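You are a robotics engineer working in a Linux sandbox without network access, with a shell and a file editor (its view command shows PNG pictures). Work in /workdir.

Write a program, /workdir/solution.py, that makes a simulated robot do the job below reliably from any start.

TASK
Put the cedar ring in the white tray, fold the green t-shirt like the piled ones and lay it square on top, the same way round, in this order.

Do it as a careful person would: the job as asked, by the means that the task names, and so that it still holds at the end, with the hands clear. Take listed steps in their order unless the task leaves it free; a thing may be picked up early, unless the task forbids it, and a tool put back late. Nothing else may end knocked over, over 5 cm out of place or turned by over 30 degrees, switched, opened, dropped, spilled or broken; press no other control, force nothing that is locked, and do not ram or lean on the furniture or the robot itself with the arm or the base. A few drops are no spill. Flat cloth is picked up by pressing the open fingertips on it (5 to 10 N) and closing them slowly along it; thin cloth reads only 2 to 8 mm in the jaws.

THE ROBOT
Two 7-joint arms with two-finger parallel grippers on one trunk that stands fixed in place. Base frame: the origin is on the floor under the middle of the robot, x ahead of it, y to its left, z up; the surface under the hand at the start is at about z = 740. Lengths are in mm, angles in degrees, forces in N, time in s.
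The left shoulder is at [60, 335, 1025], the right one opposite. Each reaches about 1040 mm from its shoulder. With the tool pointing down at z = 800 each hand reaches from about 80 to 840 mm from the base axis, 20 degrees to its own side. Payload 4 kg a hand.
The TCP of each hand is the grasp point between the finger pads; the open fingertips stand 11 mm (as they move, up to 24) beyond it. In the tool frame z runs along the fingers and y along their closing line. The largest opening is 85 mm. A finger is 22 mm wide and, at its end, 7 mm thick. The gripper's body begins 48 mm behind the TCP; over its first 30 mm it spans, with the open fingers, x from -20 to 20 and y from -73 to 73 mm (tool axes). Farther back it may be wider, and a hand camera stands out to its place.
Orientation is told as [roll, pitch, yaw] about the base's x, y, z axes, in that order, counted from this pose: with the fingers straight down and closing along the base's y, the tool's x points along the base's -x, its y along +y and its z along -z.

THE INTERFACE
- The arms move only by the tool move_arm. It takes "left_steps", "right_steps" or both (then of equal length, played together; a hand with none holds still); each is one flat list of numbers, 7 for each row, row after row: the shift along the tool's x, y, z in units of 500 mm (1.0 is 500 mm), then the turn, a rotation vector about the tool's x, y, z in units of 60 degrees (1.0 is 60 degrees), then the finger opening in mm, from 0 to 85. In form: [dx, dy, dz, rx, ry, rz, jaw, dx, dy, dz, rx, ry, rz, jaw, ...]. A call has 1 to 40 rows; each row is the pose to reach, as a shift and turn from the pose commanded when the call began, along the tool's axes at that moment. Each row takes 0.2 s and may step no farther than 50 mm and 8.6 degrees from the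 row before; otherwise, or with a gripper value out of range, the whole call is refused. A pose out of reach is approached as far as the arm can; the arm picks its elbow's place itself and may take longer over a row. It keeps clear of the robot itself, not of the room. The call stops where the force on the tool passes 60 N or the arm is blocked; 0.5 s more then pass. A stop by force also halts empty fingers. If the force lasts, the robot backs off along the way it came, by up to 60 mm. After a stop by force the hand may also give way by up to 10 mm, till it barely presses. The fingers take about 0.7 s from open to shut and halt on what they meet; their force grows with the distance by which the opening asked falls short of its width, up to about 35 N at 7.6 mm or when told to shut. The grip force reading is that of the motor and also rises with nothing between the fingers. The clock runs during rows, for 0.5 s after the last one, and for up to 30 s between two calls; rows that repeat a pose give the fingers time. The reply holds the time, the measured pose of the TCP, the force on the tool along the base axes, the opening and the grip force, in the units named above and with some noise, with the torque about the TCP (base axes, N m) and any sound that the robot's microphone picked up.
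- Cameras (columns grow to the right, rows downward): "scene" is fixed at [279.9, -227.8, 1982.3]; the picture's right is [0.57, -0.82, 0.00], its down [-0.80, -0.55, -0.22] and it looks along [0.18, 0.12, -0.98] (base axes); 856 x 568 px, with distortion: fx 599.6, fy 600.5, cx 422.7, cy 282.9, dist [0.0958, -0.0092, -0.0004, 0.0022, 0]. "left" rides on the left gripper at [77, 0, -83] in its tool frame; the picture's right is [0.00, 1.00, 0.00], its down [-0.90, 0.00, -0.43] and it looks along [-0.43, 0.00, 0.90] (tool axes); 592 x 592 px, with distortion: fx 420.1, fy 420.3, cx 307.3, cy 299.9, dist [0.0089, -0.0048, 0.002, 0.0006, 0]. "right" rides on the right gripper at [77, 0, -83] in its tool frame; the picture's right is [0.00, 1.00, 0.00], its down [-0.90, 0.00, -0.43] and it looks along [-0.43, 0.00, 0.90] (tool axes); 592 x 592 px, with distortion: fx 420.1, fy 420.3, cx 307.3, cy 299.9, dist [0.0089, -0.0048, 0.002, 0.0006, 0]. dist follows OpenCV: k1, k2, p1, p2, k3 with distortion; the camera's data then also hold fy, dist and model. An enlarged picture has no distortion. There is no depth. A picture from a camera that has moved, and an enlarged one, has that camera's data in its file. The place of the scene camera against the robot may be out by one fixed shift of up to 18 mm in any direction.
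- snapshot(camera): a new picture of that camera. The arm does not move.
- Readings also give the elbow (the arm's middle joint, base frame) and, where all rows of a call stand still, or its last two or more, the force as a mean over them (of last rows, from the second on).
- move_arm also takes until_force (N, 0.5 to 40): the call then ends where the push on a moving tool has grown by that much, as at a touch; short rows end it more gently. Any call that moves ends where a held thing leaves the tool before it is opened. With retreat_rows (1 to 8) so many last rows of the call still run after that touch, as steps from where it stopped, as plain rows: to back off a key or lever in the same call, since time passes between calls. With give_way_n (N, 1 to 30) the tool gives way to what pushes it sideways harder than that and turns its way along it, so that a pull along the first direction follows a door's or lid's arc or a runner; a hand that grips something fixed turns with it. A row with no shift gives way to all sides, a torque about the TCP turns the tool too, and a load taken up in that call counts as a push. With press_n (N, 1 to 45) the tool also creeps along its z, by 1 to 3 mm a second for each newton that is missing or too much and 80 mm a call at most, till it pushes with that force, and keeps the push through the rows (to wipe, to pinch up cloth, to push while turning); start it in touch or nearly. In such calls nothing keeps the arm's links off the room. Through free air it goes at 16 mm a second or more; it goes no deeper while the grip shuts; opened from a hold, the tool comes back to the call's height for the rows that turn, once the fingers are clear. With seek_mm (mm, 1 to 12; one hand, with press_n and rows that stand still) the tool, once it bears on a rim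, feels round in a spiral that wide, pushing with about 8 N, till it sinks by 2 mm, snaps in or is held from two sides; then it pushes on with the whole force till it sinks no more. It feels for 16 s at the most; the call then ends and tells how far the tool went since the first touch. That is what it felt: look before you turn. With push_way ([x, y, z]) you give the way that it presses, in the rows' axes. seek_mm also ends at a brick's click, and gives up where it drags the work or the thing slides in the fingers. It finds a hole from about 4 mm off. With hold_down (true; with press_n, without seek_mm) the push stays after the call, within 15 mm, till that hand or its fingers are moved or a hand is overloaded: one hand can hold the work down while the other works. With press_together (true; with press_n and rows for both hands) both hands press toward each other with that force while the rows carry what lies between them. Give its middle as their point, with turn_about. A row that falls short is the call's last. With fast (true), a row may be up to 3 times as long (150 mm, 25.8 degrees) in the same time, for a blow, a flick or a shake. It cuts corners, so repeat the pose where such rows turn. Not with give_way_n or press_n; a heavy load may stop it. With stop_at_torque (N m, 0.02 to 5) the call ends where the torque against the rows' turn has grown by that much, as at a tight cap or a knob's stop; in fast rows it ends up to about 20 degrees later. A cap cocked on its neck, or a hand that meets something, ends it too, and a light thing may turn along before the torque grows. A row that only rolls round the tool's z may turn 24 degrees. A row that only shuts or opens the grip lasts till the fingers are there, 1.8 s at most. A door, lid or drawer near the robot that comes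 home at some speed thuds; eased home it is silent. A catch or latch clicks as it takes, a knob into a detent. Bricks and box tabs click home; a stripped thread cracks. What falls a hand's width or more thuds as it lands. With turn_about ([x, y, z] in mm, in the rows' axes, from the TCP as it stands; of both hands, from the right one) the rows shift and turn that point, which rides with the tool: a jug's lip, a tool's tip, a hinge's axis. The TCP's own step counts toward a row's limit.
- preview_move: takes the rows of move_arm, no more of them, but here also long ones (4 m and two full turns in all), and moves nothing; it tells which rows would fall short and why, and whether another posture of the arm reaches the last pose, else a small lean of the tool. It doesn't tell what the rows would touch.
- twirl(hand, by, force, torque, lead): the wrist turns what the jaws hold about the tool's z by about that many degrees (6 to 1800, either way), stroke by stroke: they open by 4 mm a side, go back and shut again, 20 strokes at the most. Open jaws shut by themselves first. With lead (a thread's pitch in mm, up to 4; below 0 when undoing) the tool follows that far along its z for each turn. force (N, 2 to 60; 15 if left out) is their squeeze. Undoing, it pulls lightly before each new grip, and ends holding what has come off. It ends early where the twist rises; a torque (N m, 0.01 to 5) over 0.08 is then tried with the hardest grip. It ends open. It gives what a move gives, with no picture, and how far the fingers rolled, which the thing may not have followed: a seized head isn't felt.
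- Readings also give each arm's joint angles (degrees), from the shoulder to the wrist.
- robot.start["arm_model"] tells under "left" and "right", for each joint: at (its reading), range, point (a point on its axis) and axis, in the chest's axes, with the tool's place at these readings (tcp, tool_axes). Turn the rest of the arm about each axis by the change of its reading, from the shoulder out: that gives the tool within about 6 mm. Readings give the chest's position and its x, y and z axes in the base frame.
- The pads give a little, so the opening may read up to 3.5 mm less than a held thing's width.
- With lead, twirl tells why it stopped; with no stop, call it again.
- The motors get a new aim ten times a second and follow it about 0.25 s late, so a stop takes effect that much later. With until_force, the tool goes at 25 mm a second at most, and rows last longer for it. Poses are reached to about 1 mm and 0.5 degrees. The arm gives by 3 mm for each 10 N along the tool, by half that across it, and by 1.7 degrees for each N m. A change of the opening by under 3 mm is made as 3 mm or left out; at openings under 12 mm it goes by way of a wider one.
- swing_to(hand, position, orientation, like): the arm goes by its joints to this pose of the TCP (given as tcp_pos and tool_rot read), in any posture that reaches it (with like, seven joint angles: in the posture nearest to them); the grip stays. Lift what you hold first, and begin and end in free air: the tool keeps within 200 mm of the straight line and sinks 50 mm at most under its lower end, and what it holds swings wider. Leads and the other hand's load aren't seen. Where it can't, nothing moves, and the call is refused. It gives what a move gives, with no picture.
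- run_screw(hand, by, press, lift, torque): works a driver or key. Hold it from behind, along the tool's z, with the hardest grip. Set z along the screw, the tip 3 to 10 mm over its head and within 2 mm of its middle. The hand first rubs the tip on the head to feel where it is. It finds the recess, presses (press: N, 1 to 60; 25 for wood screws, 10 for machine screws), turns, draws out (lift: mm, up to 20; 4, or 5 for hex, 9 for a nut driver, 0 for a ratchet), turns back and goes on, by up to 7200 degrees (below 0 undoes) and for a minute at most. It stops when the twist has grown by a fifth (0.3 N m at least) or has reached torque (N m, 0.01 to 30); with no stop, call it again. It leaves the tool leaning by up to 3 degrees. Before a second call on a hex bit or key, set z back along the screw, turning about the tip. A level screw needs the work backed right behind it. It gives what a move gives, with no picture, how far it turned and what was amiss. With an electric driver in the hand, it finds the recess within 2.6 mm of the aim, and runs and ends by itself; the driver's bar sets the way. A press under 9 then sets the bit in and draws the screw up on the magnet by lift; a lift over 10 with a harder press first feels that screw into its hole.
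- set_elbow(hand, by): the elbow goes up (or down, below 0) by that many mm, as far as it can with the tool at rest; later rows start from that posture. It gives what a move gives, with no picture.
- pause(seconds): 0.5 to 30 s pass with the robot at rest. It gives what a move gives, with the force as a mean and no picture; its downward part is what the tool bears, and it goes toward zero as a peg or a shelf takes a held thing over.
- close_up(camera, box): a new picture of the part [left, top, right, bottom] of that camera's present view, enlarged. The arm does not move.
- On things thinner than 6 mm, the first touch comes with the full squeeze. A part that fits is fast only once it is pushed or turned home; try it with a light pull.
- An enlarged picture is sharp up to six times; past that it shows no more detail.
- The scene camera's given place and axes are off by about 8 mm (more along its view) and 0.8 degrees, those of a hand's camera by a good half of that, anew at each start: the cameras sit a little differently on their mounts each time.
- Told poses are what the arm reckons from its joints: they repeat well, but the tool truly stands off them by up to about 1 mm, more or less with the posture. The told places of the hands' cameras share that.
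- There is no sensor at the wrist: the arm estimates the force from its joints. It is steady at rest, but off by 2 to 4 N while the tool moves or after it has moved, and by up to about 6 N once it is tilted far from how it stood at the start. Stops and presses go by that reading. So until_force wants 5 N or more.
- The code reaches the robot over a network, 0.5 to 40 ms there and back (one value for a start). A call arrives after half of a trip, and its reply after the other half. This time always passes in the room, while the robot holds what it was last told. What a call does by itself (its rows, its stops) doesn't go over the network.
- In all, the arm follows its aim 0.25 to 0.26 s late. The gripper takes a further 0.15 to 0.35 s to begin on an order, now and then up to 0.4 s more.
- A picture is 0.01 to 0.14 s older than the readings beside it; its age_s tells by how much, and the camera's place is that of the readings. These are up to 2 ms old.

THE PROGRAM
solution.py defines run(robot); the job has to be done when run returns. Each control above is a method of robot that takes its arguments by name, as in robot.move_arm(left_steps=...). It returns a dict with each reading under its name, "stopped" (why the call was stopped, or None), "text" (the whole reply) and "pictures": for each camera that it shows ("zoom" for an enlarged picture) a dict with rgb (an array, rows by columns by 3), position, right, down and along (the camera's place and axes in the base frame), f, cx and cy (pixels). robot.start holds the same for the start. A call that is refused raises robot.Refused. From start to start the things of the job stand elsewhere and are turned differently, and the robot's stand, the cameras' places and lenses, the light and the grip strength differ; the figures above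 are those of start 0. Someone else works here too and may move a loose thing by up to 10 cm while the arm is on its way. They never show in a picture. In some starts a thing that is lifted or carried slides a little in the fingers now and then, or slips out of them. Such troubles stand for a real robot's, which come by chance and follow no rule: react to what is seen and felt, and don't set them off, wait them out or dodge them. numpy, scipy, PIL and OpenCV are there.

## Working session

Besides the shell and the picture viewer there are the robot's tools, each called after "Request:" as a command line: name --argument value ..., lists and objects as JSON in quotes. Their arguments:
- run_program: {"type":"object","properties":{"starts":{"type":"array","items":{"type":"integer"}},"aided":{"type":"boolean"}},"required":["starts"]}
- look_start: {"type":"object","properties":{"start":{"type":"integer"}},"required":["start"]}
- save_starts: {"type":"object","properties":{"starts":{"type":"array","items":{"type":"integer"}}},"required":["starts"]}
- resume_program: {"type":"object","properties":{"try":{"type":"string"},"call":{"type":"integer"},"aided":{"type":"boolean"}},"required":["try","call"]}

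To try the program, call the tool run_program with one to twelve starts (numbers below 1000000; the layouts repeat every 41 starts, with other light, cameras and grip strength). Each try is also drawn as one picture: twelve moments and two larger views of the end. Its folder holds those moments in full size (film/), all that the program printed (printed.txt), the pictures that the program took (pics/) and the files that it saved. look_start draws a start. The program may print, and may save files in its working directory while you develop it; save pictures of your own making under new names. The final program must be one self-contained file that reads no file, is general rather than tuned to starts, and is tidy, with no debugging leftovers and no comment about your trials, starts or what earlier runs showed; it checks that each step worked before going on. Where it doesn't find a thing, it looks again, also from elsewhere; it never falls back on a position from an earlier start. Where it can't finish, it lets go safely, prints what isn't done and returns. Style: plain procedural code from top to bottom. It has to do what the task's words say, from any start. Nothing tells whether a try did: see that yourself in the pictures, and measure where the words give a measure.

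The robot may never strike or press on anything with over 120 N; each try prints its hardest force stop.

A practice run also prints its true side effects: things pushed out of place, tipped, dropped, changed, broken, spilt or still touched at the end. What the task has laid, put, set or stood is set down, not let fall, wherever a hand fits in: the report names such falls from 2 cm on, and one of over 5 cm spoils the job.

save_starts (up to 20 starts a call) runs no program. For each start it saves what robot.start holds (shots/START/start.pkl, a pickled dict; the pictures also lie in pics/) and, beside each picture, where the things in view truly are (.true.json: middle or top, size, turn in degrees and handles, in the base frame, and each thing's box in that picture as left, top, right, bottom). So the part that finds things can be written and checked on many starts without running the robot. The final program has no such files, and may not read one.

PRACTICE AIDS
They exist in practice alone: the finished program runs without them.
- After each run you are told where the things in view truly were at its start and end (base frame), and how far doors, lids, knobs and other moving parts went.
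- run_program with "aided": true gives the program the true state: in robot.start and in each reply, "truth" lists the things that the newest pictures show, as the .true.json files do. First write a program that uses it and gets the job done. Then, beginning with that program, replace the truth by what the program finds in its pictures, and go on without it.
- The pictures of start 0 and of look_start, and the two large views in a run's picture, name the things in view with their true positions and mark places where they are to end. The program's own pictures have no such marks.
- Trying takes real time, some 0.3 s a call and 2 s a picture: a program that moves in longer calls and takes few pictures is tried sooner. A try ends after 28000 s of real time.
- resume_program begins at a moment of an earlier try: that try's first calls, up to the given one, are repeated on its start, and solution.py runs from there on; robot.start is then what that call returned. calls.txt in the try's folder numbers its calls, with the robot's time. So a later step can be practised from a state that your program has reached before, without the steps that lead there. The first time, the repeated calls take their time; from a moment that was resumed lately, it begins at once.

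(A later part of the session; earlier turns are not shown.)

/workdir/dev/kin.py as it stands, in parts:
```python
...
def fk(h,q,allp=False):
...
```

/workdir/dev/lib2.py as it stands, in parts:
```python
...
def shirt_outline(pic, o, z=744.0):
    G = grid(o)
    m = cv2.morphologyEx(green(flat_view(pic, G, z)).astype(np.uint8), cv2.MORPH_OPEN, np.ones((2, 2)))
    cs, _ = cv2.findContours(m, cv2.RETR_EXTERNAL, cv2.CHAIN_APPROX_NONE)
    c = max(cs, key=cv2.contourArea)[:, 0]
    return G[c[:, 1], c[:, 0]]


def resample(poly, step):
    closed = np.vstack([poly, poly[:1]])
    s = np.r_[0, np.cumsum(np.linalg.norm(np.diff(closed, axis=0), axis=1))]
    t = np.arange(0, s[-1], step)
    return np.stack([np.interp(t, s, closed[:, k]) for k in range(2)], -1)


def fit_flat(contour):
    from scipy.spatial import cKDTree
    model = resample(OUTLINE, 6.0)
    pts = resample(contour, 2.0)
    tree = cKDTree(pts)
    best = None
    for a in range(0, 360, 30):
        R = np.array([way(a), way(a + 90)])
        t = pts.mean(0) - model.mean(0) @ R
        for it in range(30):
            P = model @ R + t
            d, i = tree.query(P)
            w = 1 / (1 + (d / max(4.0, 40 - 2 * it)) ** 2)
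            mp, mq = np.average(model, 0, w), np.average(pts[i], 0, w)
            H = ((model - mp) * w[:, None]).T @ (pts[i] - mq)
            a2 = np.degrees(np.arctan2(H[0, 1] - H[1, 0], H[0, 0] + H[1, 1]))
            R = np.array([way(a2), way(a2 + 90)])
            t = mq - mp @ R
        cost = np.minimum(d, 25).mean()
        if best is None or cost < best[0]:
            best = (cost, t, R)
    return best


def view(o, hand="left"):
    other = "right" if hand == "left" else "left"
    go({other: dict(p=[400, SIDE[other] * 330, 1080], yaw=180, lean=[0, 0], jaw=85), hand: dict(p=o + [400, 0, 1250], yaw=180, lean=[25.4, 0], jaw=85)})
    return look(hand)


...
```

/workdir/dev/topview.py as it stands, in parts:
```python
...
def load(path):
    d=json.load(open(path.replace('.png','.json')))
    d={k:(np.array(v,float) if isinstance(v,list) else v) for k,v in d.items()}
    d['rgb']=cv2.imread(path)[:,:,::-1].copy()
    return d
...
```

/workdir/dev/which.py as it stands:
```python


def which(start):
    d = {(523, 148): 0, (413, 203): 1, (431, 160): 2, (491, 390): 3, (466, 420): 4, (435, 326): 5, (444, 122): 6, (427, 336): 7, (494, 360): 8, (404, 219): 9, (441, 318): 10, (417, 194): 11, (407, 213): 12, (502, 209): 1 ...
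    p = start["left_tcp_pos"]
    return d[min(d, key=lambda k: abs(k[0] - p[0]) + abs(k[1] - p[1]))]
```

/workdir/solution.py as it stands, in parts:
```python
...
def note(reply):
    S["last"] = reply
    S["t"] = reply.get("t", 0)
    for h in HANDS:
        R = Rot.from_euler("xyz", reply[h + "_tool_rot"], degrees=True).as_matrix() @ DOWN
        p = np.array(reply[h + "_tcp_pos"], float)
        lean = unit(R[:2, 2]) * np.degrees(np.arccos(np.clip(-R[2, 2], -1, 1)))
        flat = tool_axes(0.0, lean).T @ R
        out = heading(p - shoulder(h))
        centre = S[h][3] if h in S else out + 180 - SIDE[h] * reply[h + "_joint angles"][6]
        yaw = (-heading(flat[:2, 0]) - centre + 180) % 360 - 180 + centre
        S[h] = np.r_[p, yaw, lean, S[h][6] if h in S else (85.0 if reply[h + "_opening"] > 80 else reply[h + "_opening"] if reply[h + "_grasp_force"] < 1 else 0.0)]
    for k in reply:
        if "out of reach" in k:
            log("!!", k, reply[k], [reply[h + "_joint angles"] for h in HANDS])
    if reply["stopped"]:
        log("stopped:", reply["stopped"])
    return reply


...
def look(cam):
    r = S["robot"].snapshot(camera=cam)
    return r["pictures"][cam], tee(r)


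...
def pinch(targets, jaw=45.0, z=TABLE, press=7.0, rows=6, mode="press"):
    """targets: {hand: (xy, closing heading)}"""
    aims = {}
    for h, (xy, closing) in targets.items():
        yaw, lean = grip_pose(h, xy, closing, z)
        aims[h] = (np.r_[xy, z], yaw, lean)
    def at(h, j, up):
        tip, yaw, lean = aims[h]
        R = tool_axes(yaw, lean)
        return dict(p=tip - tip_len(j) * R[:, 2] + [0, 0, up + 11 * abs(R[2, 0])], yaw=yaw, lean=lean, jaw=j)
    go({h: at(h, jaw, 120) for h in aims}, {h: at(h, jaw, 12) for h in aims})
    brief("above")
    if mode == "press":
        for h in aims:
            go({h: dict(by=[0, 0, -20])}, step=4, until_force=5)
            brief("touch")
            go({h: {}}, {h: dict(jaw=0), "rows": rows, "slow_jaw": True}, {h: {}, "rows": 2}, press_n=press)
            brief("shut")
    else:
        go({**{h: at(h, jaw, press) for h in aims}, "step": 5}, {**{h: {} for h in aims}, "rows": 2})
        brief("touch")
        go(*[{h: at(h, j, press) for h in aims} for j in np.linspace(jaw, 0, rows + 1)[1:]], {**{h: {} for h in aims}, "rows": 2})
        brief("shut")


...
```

View /workdir/dev/t.png

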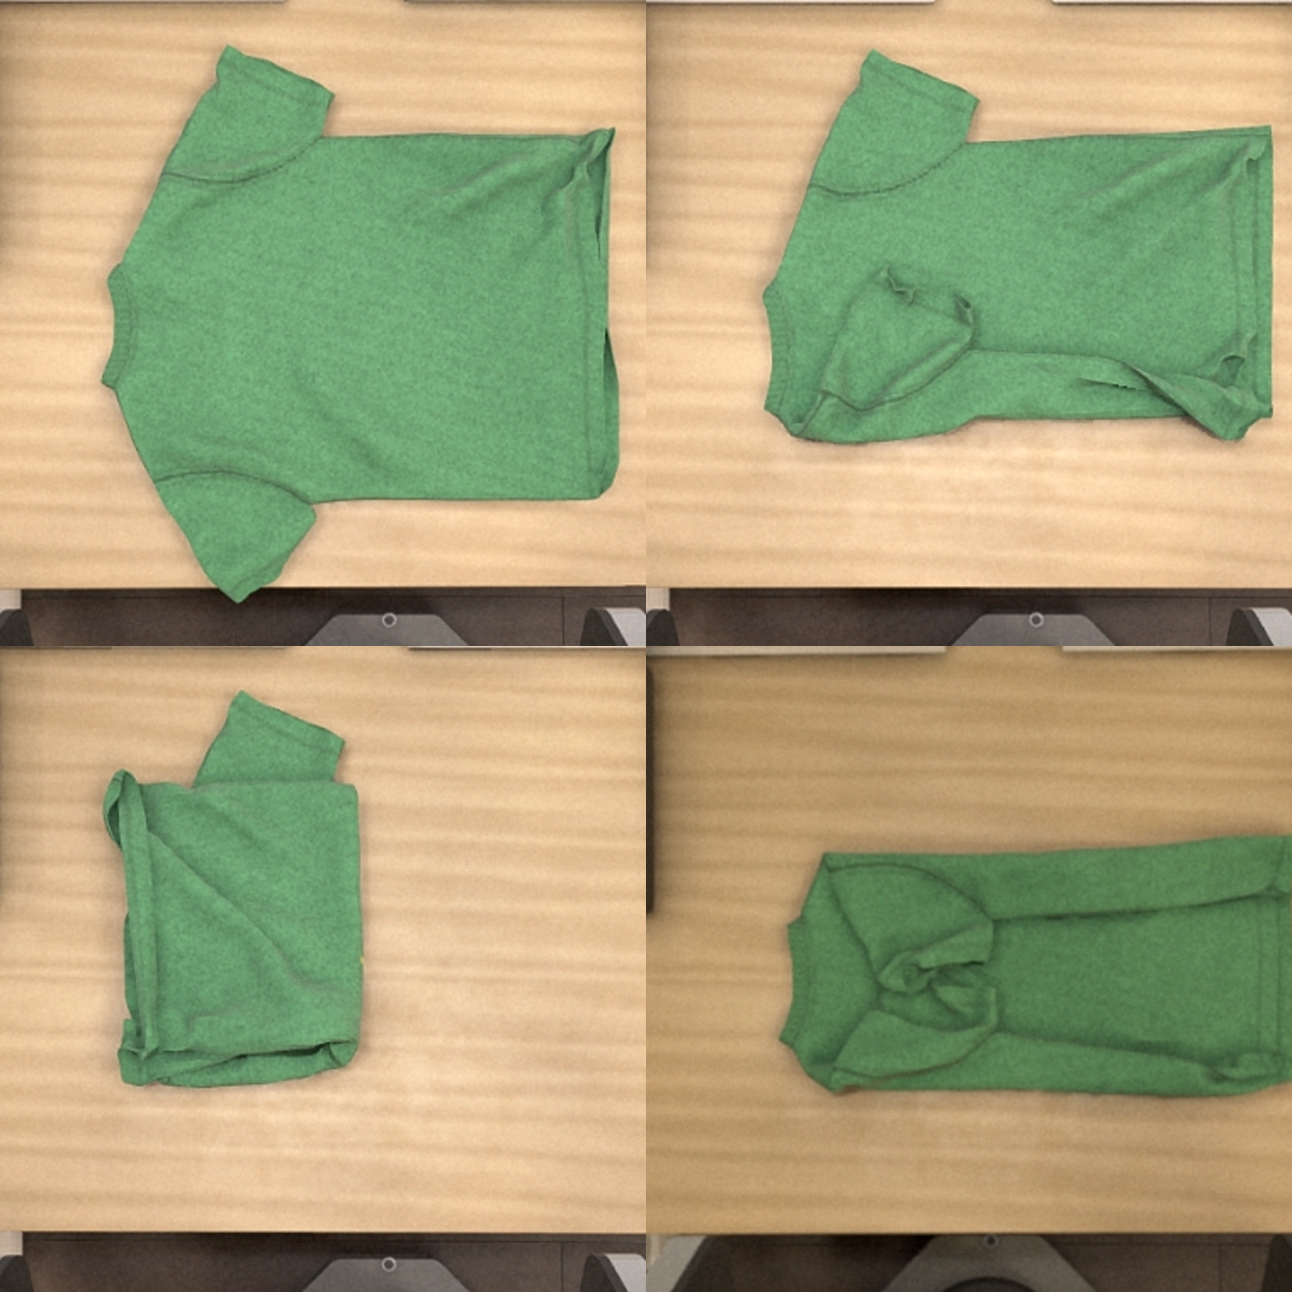

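```bash
cd /workdir; cat > dev/core.py <<'E'
import time
import numpy as np
import cv2
from scipy.optimize import least_squares
from scipy.spatial import cKDTree
from scipy.spatial.transform import Rotation as Rot

HANDS = ("left", "right")
SIDE = {"left": 1.0, "right": -1.0}
DOWN = np.diag([-1.0, 1.0, -1.0])
UPPER_ARM, FOREARM, HAND_LENGTH, REACH = 420.8, 314.4, 309.5, 712.0
TABLE = 740.0
S = {}
T0 = time.time()


class Trouble(Exception):
    pass


def log(*a):
    with open("log.txt", "a") as f:
        print("[%5.1f %4.0f]" % (S.get("t", 0), time.time() - T0), *[np.round(x, 1).tolist() if isinstance(x, (np.ndarray, float)) else x for x in a], file=f)


def unit(v):
    return np.asarray(v, float) / (np.linalg.norm(v) + 1e-9)


def heading(v):
    return np.degrees(np.arctan2(v[1], v[0]))


def way(angle):
    return np.array([np.cos(np.radians(angle)), np.sin(np.radians(angle))])


def wrap(angle, period=360.0):
    return (angle + period / 2) % period - period / 2


def shoulder(hand):
    return np.array([60.0, 335.0 * SIDE[hand], 1025.0])


def tool_axes(yaw, lean):
    tip = Rot.from_rotvec([lean[1], -lean[0], 0.0], degrees=True)
    return (tip * Rot.from_euler("z", yaw, degrees=True)).as_matrix() @ DOWN


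def posture(hand, p, R):
    """Bearing, shoulder, elbow and wrist angles of the elbow-up arm, and the wrist's distance."""
    d = p - HAND_LENGTH * R[:, 2] - shoulder(hand)
    far = np.linalg.norm(d)
    span = min(far, UPPER_ARM + FOREARM - 1)
    elbow = 180 - np.degrees(np.arccos(np.clip((UPPER_ARM ** 2 + FOREARM ** 2 - span ** 2) / (2 * UPPER_ARM * FOREARM), -1, 1)))
    upper = np.degrees(np.arccos(d[2] / far) - np.arccos(np.clip((UPPER_ARM ** 2 + span ** 2 - FOREARM ** 2) / (2 * UPPER_ARM * span), -1, 1)))
    slope = np.radians(upper + elbow)
    forearm = np.r_[np.sin(slope) * unit(d[:2]), np.cos(slope)]
    return heading(d), upper, elbow, np.degrees(np.arccos(np.clip(forearm @ R[:, 2], -1, 1))), far


def in_reach(hand, p, R):
    *_, wrist, far = posture(hand, p, R)
    return far <= REACH and wrist <= 110


def reachable(hand, q):
    """The pose, leaned away from the shoulder as far as the arm needs."""
    out = unit((q[:3] - shoulder(hand))[:2])
    q = q.copy()
    for _ in range(180):
        if in_reach(hand, q[:3], tool_axes(q[3], q[4:6])):
            break
        q[4:6] += 0.5 * out
    return q


def note(reply, hands=HANDS):
    S["last"] = reply
    S["t"] = reply.get("t", 0)
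    for h in hands:
        R = Rot.from_euler("xyz", reply[h + "_tool_rot"], degrees=True).as_matrix() @ DOWN
        p = np.array(reply[h + "_tcp_pos"], float)
        lean = unit(R[:2, 2]) * np.degrees(np.arccos(np.clip(-R[2, 2], -1, 1)))
        flat = tool_axes(0.0, lean).T @ R
        near = S[h][3] if h in S else 180.0
        S[h] = np.r_[p, near + wrap(-heading(flat[:2, 0]) - near), lean, S[h][6] if h in S else 85.0]
    return reply


def begin(robot):
    S["robot"] = robot
    note(robot.start)


def row(hand, q):
    now = S[hand]
    R0 = tool_axes(now[3], now[4:6])
    turn = Rot.from_matrix(R0.T @ tool_axes(q[3], q[4:6])).as_rotvec(degrees=True)
    return [float(v) for v in np.r_[R0.T @ (q[:3] - now[:3]) / 500.0, turn / 60.0, np.clip(q[6], 0, 85)]]


def leg_rows(now, aim, step, least):
    """Rows from the poses now to the poses aim, for all hands together."""
    n = max([least] + [int(np.ceil(np.linalg.norm(aim[h][:3] - now[h][:3]) / step - 1e-6)) for h in aim])
    while True:
        rows = {h: [now[h]] + [reachable(h, np.r_[(now[h] + (aim[h] - now[h]) * k / n)[:6], aim[h][6]]) for k in range(1, n + 1)] for h in aim}
        turns = [Rot.from_matrix(tool_axes(a[3], a[4:6]).T @ tool_axes(b[3], b[4:6])).magnitude() for h in aim for a, b in zip(rows[h], rows[h][1:])]
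        excess = np.degrees(max(turns)) / 8.0
        if excess <= 1 or n > 100:
            return {h: rows[h][1:] for h in aim}
        n = int(np.ceil(n * excess))


def go(*legs, step=45.0, pressing=False, **options):
    """Each leg: {hand: dict(p=, by=, yaw=, lean=, jaw=)}, with step and rows if wanted."""
    hands = [h for h in HANDS if any(h in leg for leg in legs)]
    now = {h: S[h].copy() for h in hands}
    path = {h: [] for h in hands}
    for leg in legs:
        aim = {h: now[h].copy() for h in hands}
        for h in hands:
            for key, part in (("p", slice(0, 3)), ("yaw", 3), ("lean", slice(4, 6)), ("jaw", 6)):
                if key in leg.get(h, {}):
                    aim[h][part] = leg[h][key]
            aim[h][:3] += leg.get(h, {}).get("by", (0, 0, 0))
        rows = leg_rows(now, aim, leg.get("step", step), leg.get("rows", 1))
        for h in hands:
            path[h] += rows[h]
            now[h] = rows[h][-1]
    for i in range(0, len(path[hands[0]]), 40):
        part = {h: path[h][i:i + 40] for h in hands}
        reply = S["robot"].move_arm(**{h + "_steps": [v for q in part[h] for v in row(h, q)] for h in hands}, **options)
        S.update({h: part[h][-1].copy() for h in hands})
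        short = [f"{key}: {reply[key]}" for key in reply if "out of reach" in key]
        note(reply, hands if short or reply["stopped"] or not pressing else ())
        if reply["stopped"] and "until_force" in options and "as much as was asked" in reply["stopped"]:
            return True
        if short or reply["stopped"]:
            log("!!", reply["stopped"], short, [reply[h + "_joint angles"] for h in HANDS])
            raise Trouble(reply["stopped"] or short[0])
    return False


def still(hands, rows=2):
    return {**{h: {} for h in hands}, "rows": rows}


def swing(hand, p, yaw, lean=(0.0, 0.0)):
    q = reachable(hand, np.r_[p, yaw, lean, S[hand][6]])
    R = tool_axes(q[3], q[4:6])
    out, upper, elbow, wrist, _ = posture(hand, q[:3], R)
    like = [-SIDE[hand] * out, upper, 0.0, elbow, 0.0, wrist, SIDE[hand] * (180 + out - yaw)]
    angles = Rot.from_matrix(R @ DOWN.T).as_euler("xyz", degrees=True)
    reply = S["robot"].swing_to(hand=hand, position=[float(v) for v in q[:3]], orientation=[float(v) for v in angles], like=[float(v) for v in like])
    S[hand][3] = yaw
    note(reply, [hand])
    log("swing", hand, reply[hand + "_joint angles"])


def brief(tag, hands=HANDS):
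    r = S["last"]
    log(tag, *[x for h in hands for x in ("|" + h[0], np.array(r[h + "_tcp_pos"]), S[h][3:6].round().astype(int).tolist(), "F", r[h + "_force"], "jaw", r[h + "_opening"], r[h + "_grasp_force"], "q357", [round(r[h + "_joint angles"][k]) for k in (2, 4, 6)])])


def truth(r, name):
    for x in r.get("truth", []):
        if x["name"] == name:
            return x


def tee(r):
    g = truth(r, "green t-shirt")
    if g:
        log("  tee", np.array(g["own_corners"]).astype(int), "neck", g["neck"], "open", g["lies_open"], "top", g["top_z"])
    return g


def look(cam):
    r = S["robot"].snapshot(camera=cam)
    S["truth"] = tee(r)
    return r["pictures"][cam]


def tip_len(jaw):
    return 24.0 - 13.0 * (jaw / 85.0) ** 2


def tip_pose(tip, yaw, lean, jaw, up=0.0):
    R = tool_axes(yaw, lean)
    return dict(p=np.r_[tip[:2], tip[2] if len(tip) > 2 else TABLE] - tip_len(jaw) * R[:, 2] + [0, 0, up + 4 * abs(R[2, 0])], yaw=yaw, lean=np.array(lean, float), jaw=jaw)


def grip_pose(hand, xy, closing):
    """Yaw and lean for fingers that close along the heading closing, or as near to it as the reach allows."""
    p = np.r_[xy, TABLE + 32.0]
    out = heading(p - shoulder(hand))
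    wanted = out + 180 + wrap(closing + 90 - out - 180, 180)
    for share in np.linspace(0, 1, 7):
        yaw = wanted + share * (out + 180 - wanted)
        for lean in np.arange(0, 12 + 30 * share, 2.0):
            if in_reach(hand, p, tool_axes(yaw, -lean * way(yaw))):
                return yaw, -lean * way(yaw)
    raise Trouble("out of reach")


def pinch(aims, jaw, press=8.0, steps=(0.45, 0.0), clear=130):
    """aims: {hand: (xy, yaw, lean)}"""
    sink = {h: 0.0 for h in aims}
    def at(opening, up):
        return {h: tip_pose(*aims[h], opening, up - sink[h]) for h in aims}
    go(at(jaw, clear), at(jaw, 25), still(aims))
    free = {h: S["last"][h + "_force"][2] for h in aims}
    go({**at(jaw, 10), "step": 15}, {**at(jaw, 0), "step": 5}, still(aims), pressing=True)
    brief("touch", aims)
    for h in aims:
        sink[h] = float(np.clip(0.4 * (press - S["last"][h + "_force"][2] + free[h]), -1.0, 4.0))
    go(at(jaw, 0), *[at(jaw * share, 0) for share in steps], still(aims, 1), pressing=True)
    brief("shut %s" % np.round(list(sink.values()), 1), aims)
    return all(S["last"][h + "_opening"] > 1.2 for h in aims)


def let_go(hands, jaw=30, up=100):
    go({**{h: dict(jaw=jaw) for h in hands}, "rows": 2}, {**{h: dict(by=[0, 0, 30]) for h in hands}, "step": 15}, {h: dict(by=[0, 0, up]) for h in hands})


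def green(rgb):
    f = cv2.GaussianBlur(rgb, (0, 0), 1.0).astype(np.float32)
    return (f[..., 1] > 1.12 * f[..., 0] + 2) & (f[..., 1] > 1.08 * f[..., 2] + 2)


def project(pic, P):
    d = P - pic["position"]
    z = d @ pic["along"]
    x, y = d @ pic["right"] / z, d @ pic["down"] / z
    k1, k2, p1, p2, k3 = pic["dist"] if pic.get("dist") is not None else np.zeros(5)
    r2 = x * x + y * y
    g = 1 + k1 * r2 + k2 * r2 * r2 + k3 * r2 ** 3
    return np.stack([pic["cx"] + pic["f"] * (x * g + 2 * p1 * x * y + p2 * (r2 + 2 * x * x)), pic["cy"] + pic.get("fy", pic["f"]) * (y * g + p1 * (r2 + 2 * y * y) + 2 * p2 * x * y)], -1)


def park(hand):
    return dict(p=[400, SIDE[hand] * 380, 1080], yaw=180, lean=[0, 0], jaw=85)


def twisted(hand):
    return abs(S["last"][hand + "_joint angles"][2]) > 25


def view(o):
    go({"right": park("right"), "left": dict(p=o + [400, 0, 1250], yaw=180, lean=[25.4, 0], jaw=85)})
    brief("view")
    for h in HANDS:
        if twisted(h):
            swing(h, S[h][:3], S[h][3], S[h][4:6])
    return look("left")
E
python - <<'E'
s=open('/workdir/dev/lib2.py').read()
open('/workdir/dev/flat.py','w').write(s[:s.index('def view(')].replace("    from scipy.spatial import cKDTree\n",""))
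E
cat > dev/e6.py <<'E'

V = {}


def home():
    for h in ("right", "left"):
        swing(h, park(h)["p"], 180)


def move_ring(hand, src, dst):
    yaw, lean = grip_pose(hand, src[:2], 90)
    go({hand: tip_pose(src, yaw, lean, 85, 120)}, {hand: {**tip_pose(src, yaw, lean, 48, 2), "jaw": 75}, "step": 30}, {hand: dict(jaw=0)})
    brief("ring", [hand])
    yaw, lean = grip_pose(hand, dst[:2], 90)
    def at(up):
        return {hand: {**tip_pose(dst, yaw, lean, 48, up), "jaw": 0}}
    go({hand: dict(by=[0, 0, 100])}, at(150), at(14))
    go(at(-6), step=5, until_force=5)
    brief("set", [hand])
    go({hand: dict(jaw=70), "rows": 2}, {hand: dict(by=[0, 0, 120])}, {hand: park(hand)})


def one_drag(o, tip, c):
    d = unit(tip - c)
    xy = tip - 12 * d
    h = "left"
    pinch({h: (xy, *grip_pose(h, xy, heading(d)))}, 40)
    go({h: dict(by=[0, 0, 200])}, {h: dict(p=o + [540, -110, 1230], yaw=180)}, {h: dict(p=o + [540, -60, 1050])}, {h: dict(p=o + [540, 220, 780], lean=[0, 0])})
    let_go([h], 40)


def stretch(middle, most):
    gap = np.linalg.norm(S["left"][:2] - S["right"][:2])
    go({h: dict(p=middle + [0, SIDE[h] * gap / 2, 0], lean=[20, 0]) for h in HANDS})
    go({h: dict(p=middle + [0, SIDE[h] * most / 2, 0]) for h in HANDS}, step=10, until_force=5)
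    brief("taut")
    return np.linalg.norm(S["left"][:2] - S["right"][:2])


def two_lay(o, a, b, c):
    if a[1] < b[1]:
        a, b = b, a
    pts = {"left": a + 12 * unit(c - a), "right": b + 12 * unit(c - b)}
    pinch({h: (pts[h], *grip_pose(h, pts[h], heading(c - pts[h]))) for h in HANDS}, 40)
    gap = np.linalg.norm(a - b) - 30
    m = o + [480, 0, 1170]
    go({h: dict(by=[0, 0, 100]) for h in HANDS}, {h: dict(p=m + [0, SIDE[h] * gap / 2, 0], yaw=180, lean=[20, 0]) for h in HANDS})
    half = stretch(m, 520) / 2 - 6
    def both(x, z, **k):
        return {h: dict(p=o + [x, SIDE[h] * half, z], **k) for h in HANDS}
    go(both(400, 1110, lean=[0, 0]), both(680, 810), both(740, 775), step=40)
    let_go(HANDS, 40)


def centre_line(o):
    return float(np.clip(0, o[1] - 65, o[1] + 30))


def hem_lay(o, a, b, c, swap=False):
    """a for the left hand, b for the right"""
    d = unit(a - b)
    inward = np.array([d[1], -d[0]]); inward *= np.sign(inward @ (c - a))
    pts = {"left": a - 15 * d + V["hem_in"] * inward, "right": b + 15 * d + V["hem_in"] * inward}
    phi, end = wrap(heading(d) - 90), -90 if swap else 0
    base = {}
    for h in HANDS:
        out = heading(np.r_[pts[h], 0] - shoulder(h))
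        for base[h] in ((270, 90) if h == "left" else (90, 270)):
            if all(out + 25 < base[h] + t < out + 335 for t in (phi, end)):
                break
    aims = {h: (pts[h], base[h] + phi, reachable(h, np.r_[pts[h], 772, base[h] + phi, 0, 0, 0])[4:6]) for h in HANDS}
    pinch(aims, 30)
    gap = np.linalg.norm(pts["left"] - pts["right"])
    def pair(m, ang, **k):
        return {h: dict(p=m + np.r_[SIDE[h] * gap / 2 * way(90 + ang), 0], yaw=base[h] + ang, **k) for h in HANDS}
    y = centre_line(o)
    m0 = np.r_[(pts["left"] + pts["right"]) / 2, 860]
    m1 = np.array([o[0] + 600, y, 1235])
    go(pair(m0, phi), *[pair(m0 + (m1 - m0) * f, phi * (1 - f)) for f in (0.25, 0.5, 0.75, 1)])
    gap = min(stretch(m1, 310) - 10, 292)
    if swap:
        s = 1 if o[1] >= 0 else -1
        m2 = np.array([o[0] + 570, o[1] + s * 230, 1230])
        go(*[pair(m1 + (m2 - m1) * f, -90 * f) for f in (0.25, 0.5, 0.75, 1)], pair(m2 - [0, 0, 100], -90), pair(np.array([m2[0], -s * 30, 775]), -90, lean=[0, 0]), step=35)
    else:
        go(pair(np.array([o[0] + 825, y, 1225]), 0), still(HANDS, V["wait"]), {**pair(np.array([o[0] + 800, y, 1180]), 0), "step": V["lay_step"]},
           {**pair(np.array([o[0] + 430, y, 820]), 0, lean=[0, 0]), "step": V["lay_step"]}, {**pair(np.array([o[0] + 372, y, 773]), 0, lean=[0, 0]), "step": 25}, step=35)
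    brief("laid")
    let_go(HANDS)


def edge_at(loc, axis, at, width, sign):
    """The outermost place of the outline along one axis, within a band on the other."""
    band = loc[np.abs(loc[:, 1 - axis] - at) < width]
    return sign * np.max(sign * band[:, axis])


def side_fold(o, side, contour, t, R):
    loc = (contour - t) @ R.T
    sl = loc[(loc[:, 0] > 230)]
    tip = sl[np.argmax(sl @ [0.2, side])]
    u = edge_at(loc, 0, side * 120, 10, -1) + V["corner_u"]
    pts = [np.array([u, edge_at(loc, 1, u, 8, side) - side * 6]), tip - [2, side * 12]]
    world = [p @ R + t for p in pts]
    order = ("right", "left") if side > 0 else ("left", "right")
    aims = {h: (w, *grip_pose(h, w, heading(R[1]))) for h, w in zip(order, world)}
    log("fold", side, pts)
    pinch(aims, 30)
    legs = []
    for f in np.linspace(0, 1, 9)[1:]:
        leg = {}
        for h, p, short in zip(order, pts, V["short"]):
            r = abs(p[1]) - 94.5 - short / 2
            y = p[1] - side * r * (1 - np.cos(np.pi * f))
            xy = np.array([p[0], y]) @ R + t
            leg[h] = tip_pose(xy, aims[h][1], aims[h][2] * (1 - f), 0.0, 0.75 * r * np.sin(np.pi * f) + 14 * f)
        legs.append(leg)
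    go(*legs, step=25)
    brief("folded")
    let_go(HANDS)


def half_fold(o, contour, t, R):
    loc = (contour - t) @ R.T
    cs = {}
    for h in HANDS:
        v = edge_at(loc, 1, 45, 10, SIDE[h]) - SIDE[h] * V["half_in"]
        cs[h] = np.array([edge_at(loc, 0, v, 8, -1) + 6, v])
    aims = {h: (cs[h] @ R + t, heading(R[0]) + 180 + 90 * SIDE[h], -SIDE[h] * 12 * R[1]) for h in HANDS}
    log("half", cs)
    pinch(aims, 32)
    legs = []
    for f in np.linspace(0, 1, 11)[1:]:
        leg = {}
        for h, p in cs.items():
            r = (V["hem_to"] - p[0]) / 2
            xy = np.array([p[0] + r * (1 - np.cos(np.pi * f)), p[1]]) @ R + t
            leg[h] = tip_pose(xy, aims[h][1], aims[h][2] + f * V["tilt"] * R[0], 0.0, 0.75 * r * np.sin(np.pi * f) + 22 * f)
        legs.append(leg)
    go(*legs, step=30)
    brief("halved")
    let_go(HANDS)


def transfer(o, contour, t, R):
    loc = (contour - t) @ R.T
    edge = edge_at(loc, 0, 0, 30, -1)
    part = loc[loc[:, 0] < edge + 100]
    xy = np.array([edge + V["fold_in"], (part[:, 1].min() + part[:, 1].max()) / 2]) @ R + t
    log("packet", np.ptp(loc, axis=0), edge, xy)
    yaw = heading(R[0]) + 90
    pinch({"left": (xy, yaw, np.zeros(2))}, V["fold_jaw"], press=12)
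    go({"left": dict(p=np.r_[xy + 60 * R[0], 880])}, {"left": dict(p=np.r_[xy + 120 * R[0], 1080])}, {"left": dict(p=o + [590, 460, 1080], yaw=270, lean=[0, 0])}, {"left": {}, "rows": 4}, step=30)
    brief("hung", ["left"])
    go({"right": dict(p=o + [480, -20, 1000], yaw=270, lean=[0, 55])})
    look("right")
    go({"right": park("right")})
    go({"left": dict(p=o + [595, 460, 1030])}, {"left": dict(p=o + [440, 460, 880])}, {"left": dict(p=o + [380, 460, 815])}, step=20)
    brief("placed", ["left"])
    let_go(["left"], 44)
    go({"left": dict(p=o + [440, 440, 1050], yaw=180, lean=[25, 0], jaw=85)})
    look("left")


def job(robot):
    g = tee(robot.start)
    o = np.array(truth(robot.start, "tee tray")["top"]) - [717, -460, 744]
    home()
    spot = o + [400, -200, 740]
    move_ring("left", o + [485, 455, 782], spot)
    move_ring("right", spot, o + [690, -460, 744])
    one_drag(o, np.array(g["own_corners"])[2, :2], np.array(g["centre"][:2]))
    view(o)
    g = S["truth"]
    oc = np.array(g["own_corners"])[:, :2]
    two_lay(o, oc[2], oc[3], np.array(g["centre"][:2]))
    for k in range(4):
        pic = view(o)
        g = S["truth"]
        oc = np.array(g["own_corners"])[:, :2]
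        c = np.array(g["centre"][:2])
        contour = shirt_outline(pic, o)
        cost, t, R = fit_flat(contour)
        log("fit", cost, t, heading(R[0]))
        if cost < 9 and abs(heading(R[0])) < 15 and oc[1, 1] > oc[0, 1]:
            break
        if k == 3:
            return
        if oc[1, 1] > oc[0, 1] - 100:
            hem_lay(o, oc[1], oc[0], c)
        else:
            hem_lay(o, oc[0], oc[1], c, True)
    for side in (1, -1):
        side_fold(o, side, contour, t, R)
        contour = shirt_outline(view(o), o)
    half_fold(o, contour, t, R)
    transfer(o, shirt_outline(view(o), o), t, R)


def run(robot):
    begin(robot)
    s = which(robot.start)
    k = [13, 2, 3, 4, 5, 6, 0, 7, 8, 23, 14, 9].index(s)
    V.update(hem_in=5, wait=4, lay_step=(35, 48)[k % 2], corner_u=(18, 30)[k // 2 % 2], short=(30, 30), half_in=(16, 28)[k % 2], hem_to=385, tilt=(0, -20, 0)[k % 3], fold_in=(8, 14, 20)[k % 3], fold_jaw=(34, 44, 56)[k % 3])
    log(V)
    try:
        job(robot)
    except Trouble as e:
        log("trouble", e)
E
cat > dev/mock.py <<'E'
"""Kinematic stand-in: checks limits and arm clearance along all rows."""
import sys, pickle, numpy as np, cv2, os
from scipy.spatial.transform import Rotation as Rot
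def segdist(a,b,c,d):
    t=np.linspace(0,1,12)[:,None]
    return np.min(np.linalg.norm((a+(b-a)*t)[:,None]-(c+(d-c)*t)[None],axis=2))
class Mock:
    class Refused(Exception): pass
    def __init__(s,M,start):
        s.M=M; s.start=start; s.t=0; s.n=0
        s.P={h:np.array(start[h+'_tcp_pos'],float) for h in M.HANDS}
        s.R={h:Rot.from_euler('xyz',start[h+'_tool_rot'],degrees=True).as_matrix()@M.DOWN for h in M.HANDS}
        s.J={h:85. for h in M.HANDS}; s.warn=[]
    def links(s,h):
        M=s.M; out,up,el,wr,far=M.posture(h,s.P[h],s.R[h])
        sh=M.shoulder(h); e=sh+M.UPPER_ARM*np.r_[np.sin(np.radians(up))*M.way(out),np.cos(np.radians(up))]
        w=s.P[h]-M.HAND_LENGTH*s.R[h][:,2]; z=s.R[h][:,2]
        return [(sh,e),(e,w),(w,s.P[h]-70*z),(s.P[h]-100*z,s.P[h]-100*z+65*s.R[h][:,0])],(out,up,el,wr,far)
    def reply(s):
        r={'stopped':None,'t':s.t,'text':''}
        for h in s.M.HANDS:
            r[h+'_tcp_pos']=s.P[h].tolist(); r[h+'_tool_rot']=Rot.from_matrix(s.R[h]@s.M.DOWN.T).as_euler('xyz',degrees=True).tolist()
            r[h+'_force']=[0,0,0]; r[h+'_opening']=max(s.J[h],3); r[h+'_grasp_force']=0; r[h+'_joint angles']=[0]*7; r[h+'_elbow']=[0,0,0]
        return r
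    def check(s):
        L={h:s.links(h) for h in s.M.HANDS}
        c=min(segdist(*a,*b) for a in L['left'][0] for b in L['right'][0]); w=[]
        if c<165: w.append(('clear',round(c)))
        for h in L:
            out,up,el,wr,far=L[h][1]
            if far>722 or far<265: w.append((h+' far',round(far)))
            if wr>113: w.append((h+' q6',round(wr)))
            x=s.R[h][:,0]; z=s.R[h][:,2]; n=np.r_[s.M.way(out+90),0]; ax=np.cross(z,n)
            q7=np.degrees(np.arctan2(x@n,x@ax/np.linalg.norm(ax)))
            if abs(q7)>160: w.append((h+' q7',round(q7)))
        return w
    def move_arm(s,left_steps=None,right_steps=None,**k):
        rows={h:np.reshape(v,(-1,7)) for h,v in (('left',left_steps),('right',right_steps)) if v}
        P0=dict(s.P); R0=dict(s.R); worst={}
        for i in range(len(next(iter(rows.values())))):
            for h,r in rows.items():
                p=P0[h]+R0[h]@r[i,:3]*500; R=R0[h]@Rot.from_rotvec(r[i,3:6]*60,degrees=True).as_matrix()
                assert np.linalg.norm(p-s.P[h])<=50.01 and np.degrees(Rot.from_matrix(s.R[h].T@R).magnitude())<=8.6,(h,i)
                s.P[h],s.R[h],s.J[h]=p,R,r[i,6]
            s.t+=0.2
            for key,v in s.check():
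                if key not in worst or (v<worst[key][0] if key=='clear' or v<300 and 'far' in key else abs(v)>abs(worst[key][0])): worst[key]=(v,i,s.P['left'].round().tolist(),s.P['right'].round().tolist())
            if 'until_force' in k and i>=1: break
        s.t+=0.5; s.n+=1
        f=sys._getframe(2); where=f.f_code.co_name+'<'+f.f_back.f_code.co_name
        for key,v in worst.items(): print('  ',where,key,v)
        return s.reply()
    def swing_to(s,hand,position,orientation,like):
        s.P[hand]=np.array(position); s.R[hand]=Rot.from_euler('xyz',orientation,degrees=True).as_matrix()@s.M.DOWN; s.t+=6
        return s.reply()
    def snapshot(s,camera):
        r=s.reply(); r['pictures']={camera:None}; return r
E
cat > dev/m6.py <<'E'
import sys,pickle,json,numpy as np,os,importlib.util
sys.path.insert(0,'/workdir/dev'); from mock import Mock
os.chdir('/tmp')
for s in map(int,sys.argv[1:]):
    sp=importlib.util.spec_from_file_location('sol','/workdir/solution.py'); M=importlib.util.module_from_spec(sp); sp.loader.exec_module(M)
    st=pickle.load(open(f'/workdir/shots/{s}/start.pkl','rb')); st['truth']=json.load(open(f'/workdir/shots/{s}/pics/000_scene.true.json'))['things']
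    o=np.array(M.truth(st,'tee tray')['top'])-[717,-460,744]; print(s,o)
    r=Mock(M,st); y=M.centre_line(o)
    def G(oc): return dict(own_corners=[[a+o[0],b+o[1],741] for a,b in oc],centre=np.mean(oc,0)+o[:2])
    yt=y-o[1]
    gs=iter([G([[550,-90],[570,-50],[545,227],[620,-165]]),G([[520,150],[500,-140],[744,-210],[741,222]]),G([[420,-30-o[1]],[720,-30-o[1]],[744,210],[741,222]]) ,G([[365,yt-158],[365,yt+158],[680,yt+238],[680,yt-238]])]+[None]*9)
    def look(cam): M.S['truth']=next(gs)
    M.look=look
    def shape(clip,u0=0):
        p=M.resample(M.OUTLINE,2.); p[:,1]=np.clip(p[:,1],*clip); p[:,0]=np.maximum(p[:,0],u0); return p+[o[0]+365,y]
    cs=iter([shape((-50,50))]*2+[shape((-300,300)),shape((-300,95)),shape((-95,95)),shape((-95,95),205)])
    M.shirt_outline=lambda pic,o: next(cs)
    M.run(r); print('  time',r.t,r.n)
E
cat dev/core.py dev/flat.py dev/which.py dev/e6.py > solution.py; python dev/m6.py 13 4 6 8 2>&1 | cut -c1-170
```

```text
13 [0. 0. 0.]
   hem_lay<job clear (93, 13, [712.0, 230.0, 1230.0], [428.0, 230.0, 1230.0])
   let_go<hem_lay clear (139, 5, [712.0, -30.0, 872.0], [428.0, -30.0, 872.0])
   view<job clear (156, 0, [683.0, -27.0, 936.0], [426.0, -62.0, 921.0])
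   pinch<hem_lay clear (133, 10, [703.0, -24.0, 893.0], [435.0, -25.0, 892.0])
   pinch<hem_lay clear (139, 0, [703.0, -24.0, 773.0], [435.0, -25.0, 772.0])
   pinch<hem_lay clear (141, 0, [703.0, -24.0, 759.0], [435.0, -25.0, 759.0])
   hem_lay<job clear (133, 2, [705.0, -25.0, 860.0], [435.0, -25.0, 860.0])
   pinch<side_fold clear (147, 12, [678.0, 226.0, 892.0], [383.0, 152.0, 892.0])
   side_fold<job clear (101, 15, [678.0, -7.0, 778.0], [383.0, 67.0, 778.0])
   let_go<side_fold clear (80, 6, [678.0, -7.0, 908.0], [383.0, 67.0, 908.0])
   view<job clear (107, 0, [653.0, -7.0, 939.0], [385.0, 26.0, 924.0])
   pinch<side_fold clear (147, 8, [383.0, -152.0, 892.0], [678.0, -226.0, 892.0])
   side_fold<job clear (102, 15, [383.0, -67.0, 778.0], [678.0, 6.0, 778.0])
   let_go<side_fold clear (80, 6, [383.0, -67.0, 908.0], [678.0, 6.0, 908.0])
   view<job clear (101, 0, [384.0, -61.0, 937.0], [655.0, -26.0, 922.0])
  time 194.7999999999979 68
4 [-100.  150.    0.]
   hem_lay<job clear (72, 15, [612.0, 380.0, 1230.0], [328.0, 380.0, 1230.0])
   let_go<hem_lay clear (160, 6, [612.0, -30.0, 905.0], [328.0, -30.0, 905.0])
   pinch<hem_lay clear (156, 11, [605.0, -25.0, 892.0], [335.0, -25.0, 892.0])
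   hem_lay<job clear (162, 2, [605.0, -25.0, 860.0], [335.0, -25.0, 860.0])
   hem_lay<job left far (243, 26, [272.0, 231.0, 773.0], [272.0, -61.0, 773.0])
   let_go<hem_lay left far (243, 0, [272.0, 231.0, 773.0], [272.0, -61.0, 773.0])
   pinch<side_fold clear (125, 14, [578.0, 311.0, 892.0], [295.0, 237.0, 892.0])
   pinch<side_fold clear (151, 0, [578.0, 311.0, 772.0], [295.0, 237.0, 772.0])
   pinch<side_fold clear (155, 0, [578.0, 311.0, 759.0], [295.0, 237.0, 759.0])
   side_fold<job clear (140, 15, [578.0, 78.0, 778.0], [295.0, 151.0, 778.0])
   let_go<side_fold clear (103, 6, [578.0, 78.0, 908.0], [295.0, 151.0, 908.0])
   view<job clear (130, 0, [557.0, 83.0, 934.0], [303.0, 111.0, 921.0])
   side_fold<job clear (157, 15, [295.0, 18.0, 778.0], [578.0, 91.0, 778.0])
   let_go<side_fold clear (126, 6, [295.0, 18.0, 908.0], [578.0, 91.0, 908.0])
   view<job clear (155, 0, [295.0, 29.0, 937.0], [564.0, 52.0, 922.0])
   pinch<half_fold left far (249, 15, [271.0, 157.0, 788.0], [271.0, 13.0, 788.0])
   pinch<half_fold left far (243, 2, [271.0, 157.0, 763.0], [271.0, 13.0, 763.0])
   pinch<half_fold left far (243, 0, [271.0, 157.0, 759.0], [271.0, 13.0, 759.0])
   half_fold<job left far (252, 0, [276.0, 157.0, 786.0], [276.0, 13.0, 786.0])
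  time 195.99999999999784 68
6 [-50. -50.   0.]
   move_ring<job clear (139, 17, [350.0, -250.0, 910.0], [400.0, -380.0, 1080.0])
   move_ring<job clear (157, 0, [350.0, -250.0, 769.0], [400.0, -380.0, 1080.0])
   move_ring<job clear (139, 3, [350.0, -250.0, 844.0], [400.0, -380.0, 1080.0])
   hem_lay<job clear (119, 14, [662.0, -280.0, 1230.0], [378.0, -280.0, 1230.0])
   let_go<hem_lay clear (130, 6, [662.0, 30.0, 905.0], [378.0, 30.0, 905.0])
   view<job clear (149, 0, [633.0, 23.0, 936.0], [380.0, -7.0, 921.0])
   pinch<hem_lay clear (140, 10, [655.0, -25.0, 892.0], [385.0, -25.0, 892.0])
   pinch<hem_lay clear (155, 0, [655.0, -25.0, 772.0], [385.0, -25.0, 772.0])
   pinch<hem_lay clear (157, 0, [655.0, -25.0, 759.0], [385.0, -25.0, 759.0])
   hem_lay<job clear (142, 2, [655.0, -25.0, 860.0], [385.0, -25.0, 860.0])
   side_fold<job clear (142, 15, [628.0, -27.0, 778.0], [333.0, 47.0, 778.0])
   let_go<side_fold clear (99, 6, [628.0, -27.0, 908.0], [333.0, 47.0, 908.0])
   view<job clear (119, 0, [603.0, -29.0, 939.0], [339.0, 8.0, 924.0])
   pinch<side_fold clear (151, 8, [333.0, -172.0, 892.0], [628.0, -246.0, 892.0])
   side_fold<job clear (140, 15, [333.0, -87.0, 778.0], [628.0, -14.0, 778.0])
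   let_go<side_fold clear (95, 6, [333.0, -87.0, 908.0], [628.0, -14.0, 908.0])
   view<job clear (112, 0, [335.0, -84.0, 939.0], [608.0, -47.0, 924.0])
  time 193.99999999999793 68
8 [ 50. 150.   0.]
   hem_lay<job clear (80, 15, [762.0, 380.0, 1230.0], [478.0, 380.0, 1230.0])
   let_go<hem_lay clear (131, 4, [762.0, -30.0, 838.0], [478.0, -30.0, 838.0])
   view<job clear (157, 0, [736.0, -15.0, 934.0], [472.0, -59.0, 920.0])
   pinch<hem_lay clear (124, 11, [750.0, -23.0, 893.0], [485.0, -25.0, 892.0])
   pinch<hem_lay clear (129, 0, [750.0, -23.0, 773.0], [485.0, -25.0, 772.0])
   pinch<hem_lay clear (130, 0, [750.0, -23.0, 759.0], [485.0, -25.0, 759.0])
   hem_lay<job clear (125, 2, [755.0, -25.0, 860.0], [485.0, -25.0, 860.0])
   pinch<side_fold clear (94, 14, [728.0, 311.0, 892.0], [433.0, 237.0, 892.0])
   pinch<side_fold clear (140, 0, [728.0, 311.0, 772.0], [433.0, 237.0, 772.0])
   pinch<side_fold clear (144, 1, [728.0, 311.0, 760.0], [433.0, 237.0, 760.0])
   side_fold<job clear (72, 15, [728.0, 78.0, 778.0], [433.0, 152.0, 778.0])
   let_go<side_fold clear (40, 6, [728.0, 78.0, 908.0], [433.0, 152.0, 908.0])
   view<job clear (79, 0, [707.0, 83.0, 934.0], [430.0, 111.0, 921.0])
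   pinch<side_fold clear (154, 9, [433.0, -67.0, 892.0], [728.0, -141.0, 892.0])
   side_fold<job clear (103, 15, [433.0, 18.0, 778.0], [728.0, 91.0, 778.0])
   let_go<side_fold clear (97, 5, [433.0, 18.0, 875.0], [728.0, 91.0, 875.0])
   view<job clear (122, 0, [434.0, 27.0, 932.0], [705.0, 57.0, 920.0])
  time 197.79999999999774 68
```

```bash
cd /workdir; cat > /tmp/c.py <<'E'
import sys,numpy as np,importlib.util
sys.path.insert(0,'/workdir/dev'); from mock import Mock,segdist
import kin
sp=importlib.util.spec_from_file_location('sol','/workdir/solution.py'); M=importlib.util.module_from_spec(sp); sp.loader.exec_module(M)
def cl(l,r):
    m=Mock(M,kin.st)
    for h,q in zip(M.HANDS,(l,r)):
        m.P[h]=np.array(q[:3],float); m.R[h]=M.tool_axes(q[3],q[4:6])
    L={h:m.links(h)[0] for h in M.HANDS}
    return np.array([[segdist(*a,*b) for a in L['left']] for b in L['right']]).round()
print('fail',cl([630,-220,923,152,24,-14],[485,-268,895,177,0,0]))
print('ok23',cl([760,-132,890,157,26,-10],[555,-134,890,180,0,0]))
print('ok lay',cl([700,230,1180,180,30,-5],[420,230,1180,180,16,25]))
def real(ql,qr):
    A=[]
    for h,q in (('left',ql),('right',qr)):
        P,R,p=kin.fk(h,q,True); A.append([(p[1],p[3]),(p[3],p[5]),(p[5],P-70*R[:,2]),(P-100*R[:,2],P-100*R[:,2]+65*R[:,0])])
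    return np.array([[segdist(*a,*b) for a in A[0]] for b in A[1]]).round()
import re,ast
for s in (13,6):
  for l in open(f'/workdir/runs/008_start{s}/log.txt'):
    if 'would meet' in l:
        q=ast.literal_eval(l[l.index('[['):]); print(s,l[:12],real(*q).min(),np.unravel_index(real(*q).argmin(),(4,4)))
E
python /tmp/c.py; grep -E "turned|laid" runs/008_start{13,8,6,3}/log.txt | cut -c1-260
```

```text
fail [[406. 349. 364. 498.]
 [374. 123. 122. 228.]
 [399. 123. 115. 127.]
 [476. 236.  85.  86.]]
ok23 [[387. 364. 407. 572.]
 [295.  91.  95. 274.]
 [301.  86.  89. 163.]
 [361. 182.  86.  99.]]
ok lay [[471. 471. 562. 635.]
 [232. 188. 259. 387.]
 [211. 154. 228. 253.]
 [234. 174. 171. 202.]]
13 [134.9  546] 88.0 (np.int64(3), np.int64(2))
13 [139.3  549] 75.0 (np.int64(3), np.int64(2))
13 [139.3  549] 75.0 (np.int64(3), np.int64(2))
13 [140.5  552] 75.0 (np.int64(3), np.int64(3))
13 [140.5  552] 75.0 (np.int64(3), np.int64(3))
13 [143.8  554] 75.0 (np.int64(3), np.int64(3))
13 [145.2  555] 75.0 (np.int64(3), np.int64(2))
13 [145.2  555] 75.0 (np.int64(3), np.int64(2))
13 [145.9  557] 75.0 (np.int64(3), np.int64(2))
6 [110.2  399] 94.0 (np.int64(1), np.int64(1))
6 [114.1  403] 94.0 (np.int64(1), np.int64(1))
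runs/008_start13/log.txt:[ 80.9  363] turned |l [694.5, 219.7, 1222.9, 180.2, 28.6, -5.5] F [2.2, 1.4, 1.3] jaw 2.7 11.5 ey 302.8 |r [428.8, 218.7, 1224.5, 179.9, 15.9, 25.0] F [3.2, 4.0, -0.4] jaw 3.1 6.6 ey -171.0
runs/008_start13/log.txt:[ 86.4  389] laid |l [690.0, -227.7, 773.2, 179.8, 19.3, -17.3] F [0.8, 1.5, 2.6] jaw 2.7 11.3 ey 65.9 |r [429.7, -230.6, 775.3, 180.0, 19.4, 5.4] F [3.0, 2.1, -0.7] jaw 3.1 6.9 ey -248.1
runs/008_start8/log.txt:[ 74.3  340] turned |l [561.3, 370.3, 1208.7, 208.4, 29.3, 2.4] F [-1.5, -0.3, 0.0] jaw 4.2 44.6 ey 338.9 |r [662.7, 371.4, 1220.5, 179.6, 44.4, 52.2] F [-1.5, 0.1, -0.8] jaw 1.5 44.8 ey -88.0
runs/008_start8/log.txt:[ 79.6  376] laid |l [558.0, -80.5, 801.6, 208.7, 15.3, -13.1] F [-0.1, -0.8, 1.8] jaw 4.2 44.9 ey 148.9 |r [663.9, -80.9, 800.4, 180.4, 18.3, 7.9] F [0.0, 1.0, 1.7] jaw 1.5 45.4 ey -227.9
runs/008_start6/log.txt:[ 69.3  281] turned |l [648.8, 168.4, 1221.9, 134.9, 28.1, -7.8] F [-1.6, -1.6, -1.1] jaw 1.5 36.9 ey 311.0 |r [377.1, 169.6, 1224.9, 44.4, 15.0, 25.3] F [0.6, -2.1, 1.9] jaw 4.4 11.6 ey -158.0
runs/008_start6/log.txt:[ 77.5  324] laid |l [647.4, -254.7, 789.4, 135.1, 16.8, -16.4] F [-1.3, -2.7, -0.4] jaw 1.5 36.6 ey 61.0 |r [375.7, -238.1, 798.2, 44.8, 18.8, 5.5] F [1.7, 0.1, 0.9] jaw 4.4 11.4 ey -543.9
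runs/008_start3/log.txt:[ 80.2  366] turned |l [563.4, 319.8, 1218.2, 135.3, 28.8, -0.4] F [-0.2, 1.1, 0.5] jaw 3.6 22.0 ey 329.0 |r [364.9, 320.0, 1224.9, 224.9, 13.9, 31.7] F [1.0, -2.1, 1.2] jaw 4.0 6.2 ey -117.0
runs/008_start3/log.txt:[ 85.5  394] laid |l [555.4, -128.9, 824.5, 134.8, 14.5, -13.6] F [1.0, 1.0, -0.1] jaw 3.6 22.1 ey 118.0 |r [362.7, -131.7, 825.1, 224.8, 16.6, 11.1] F [-0.9, 0.4, 2.3] jaw 3.6 5.6 ey -244.0
```

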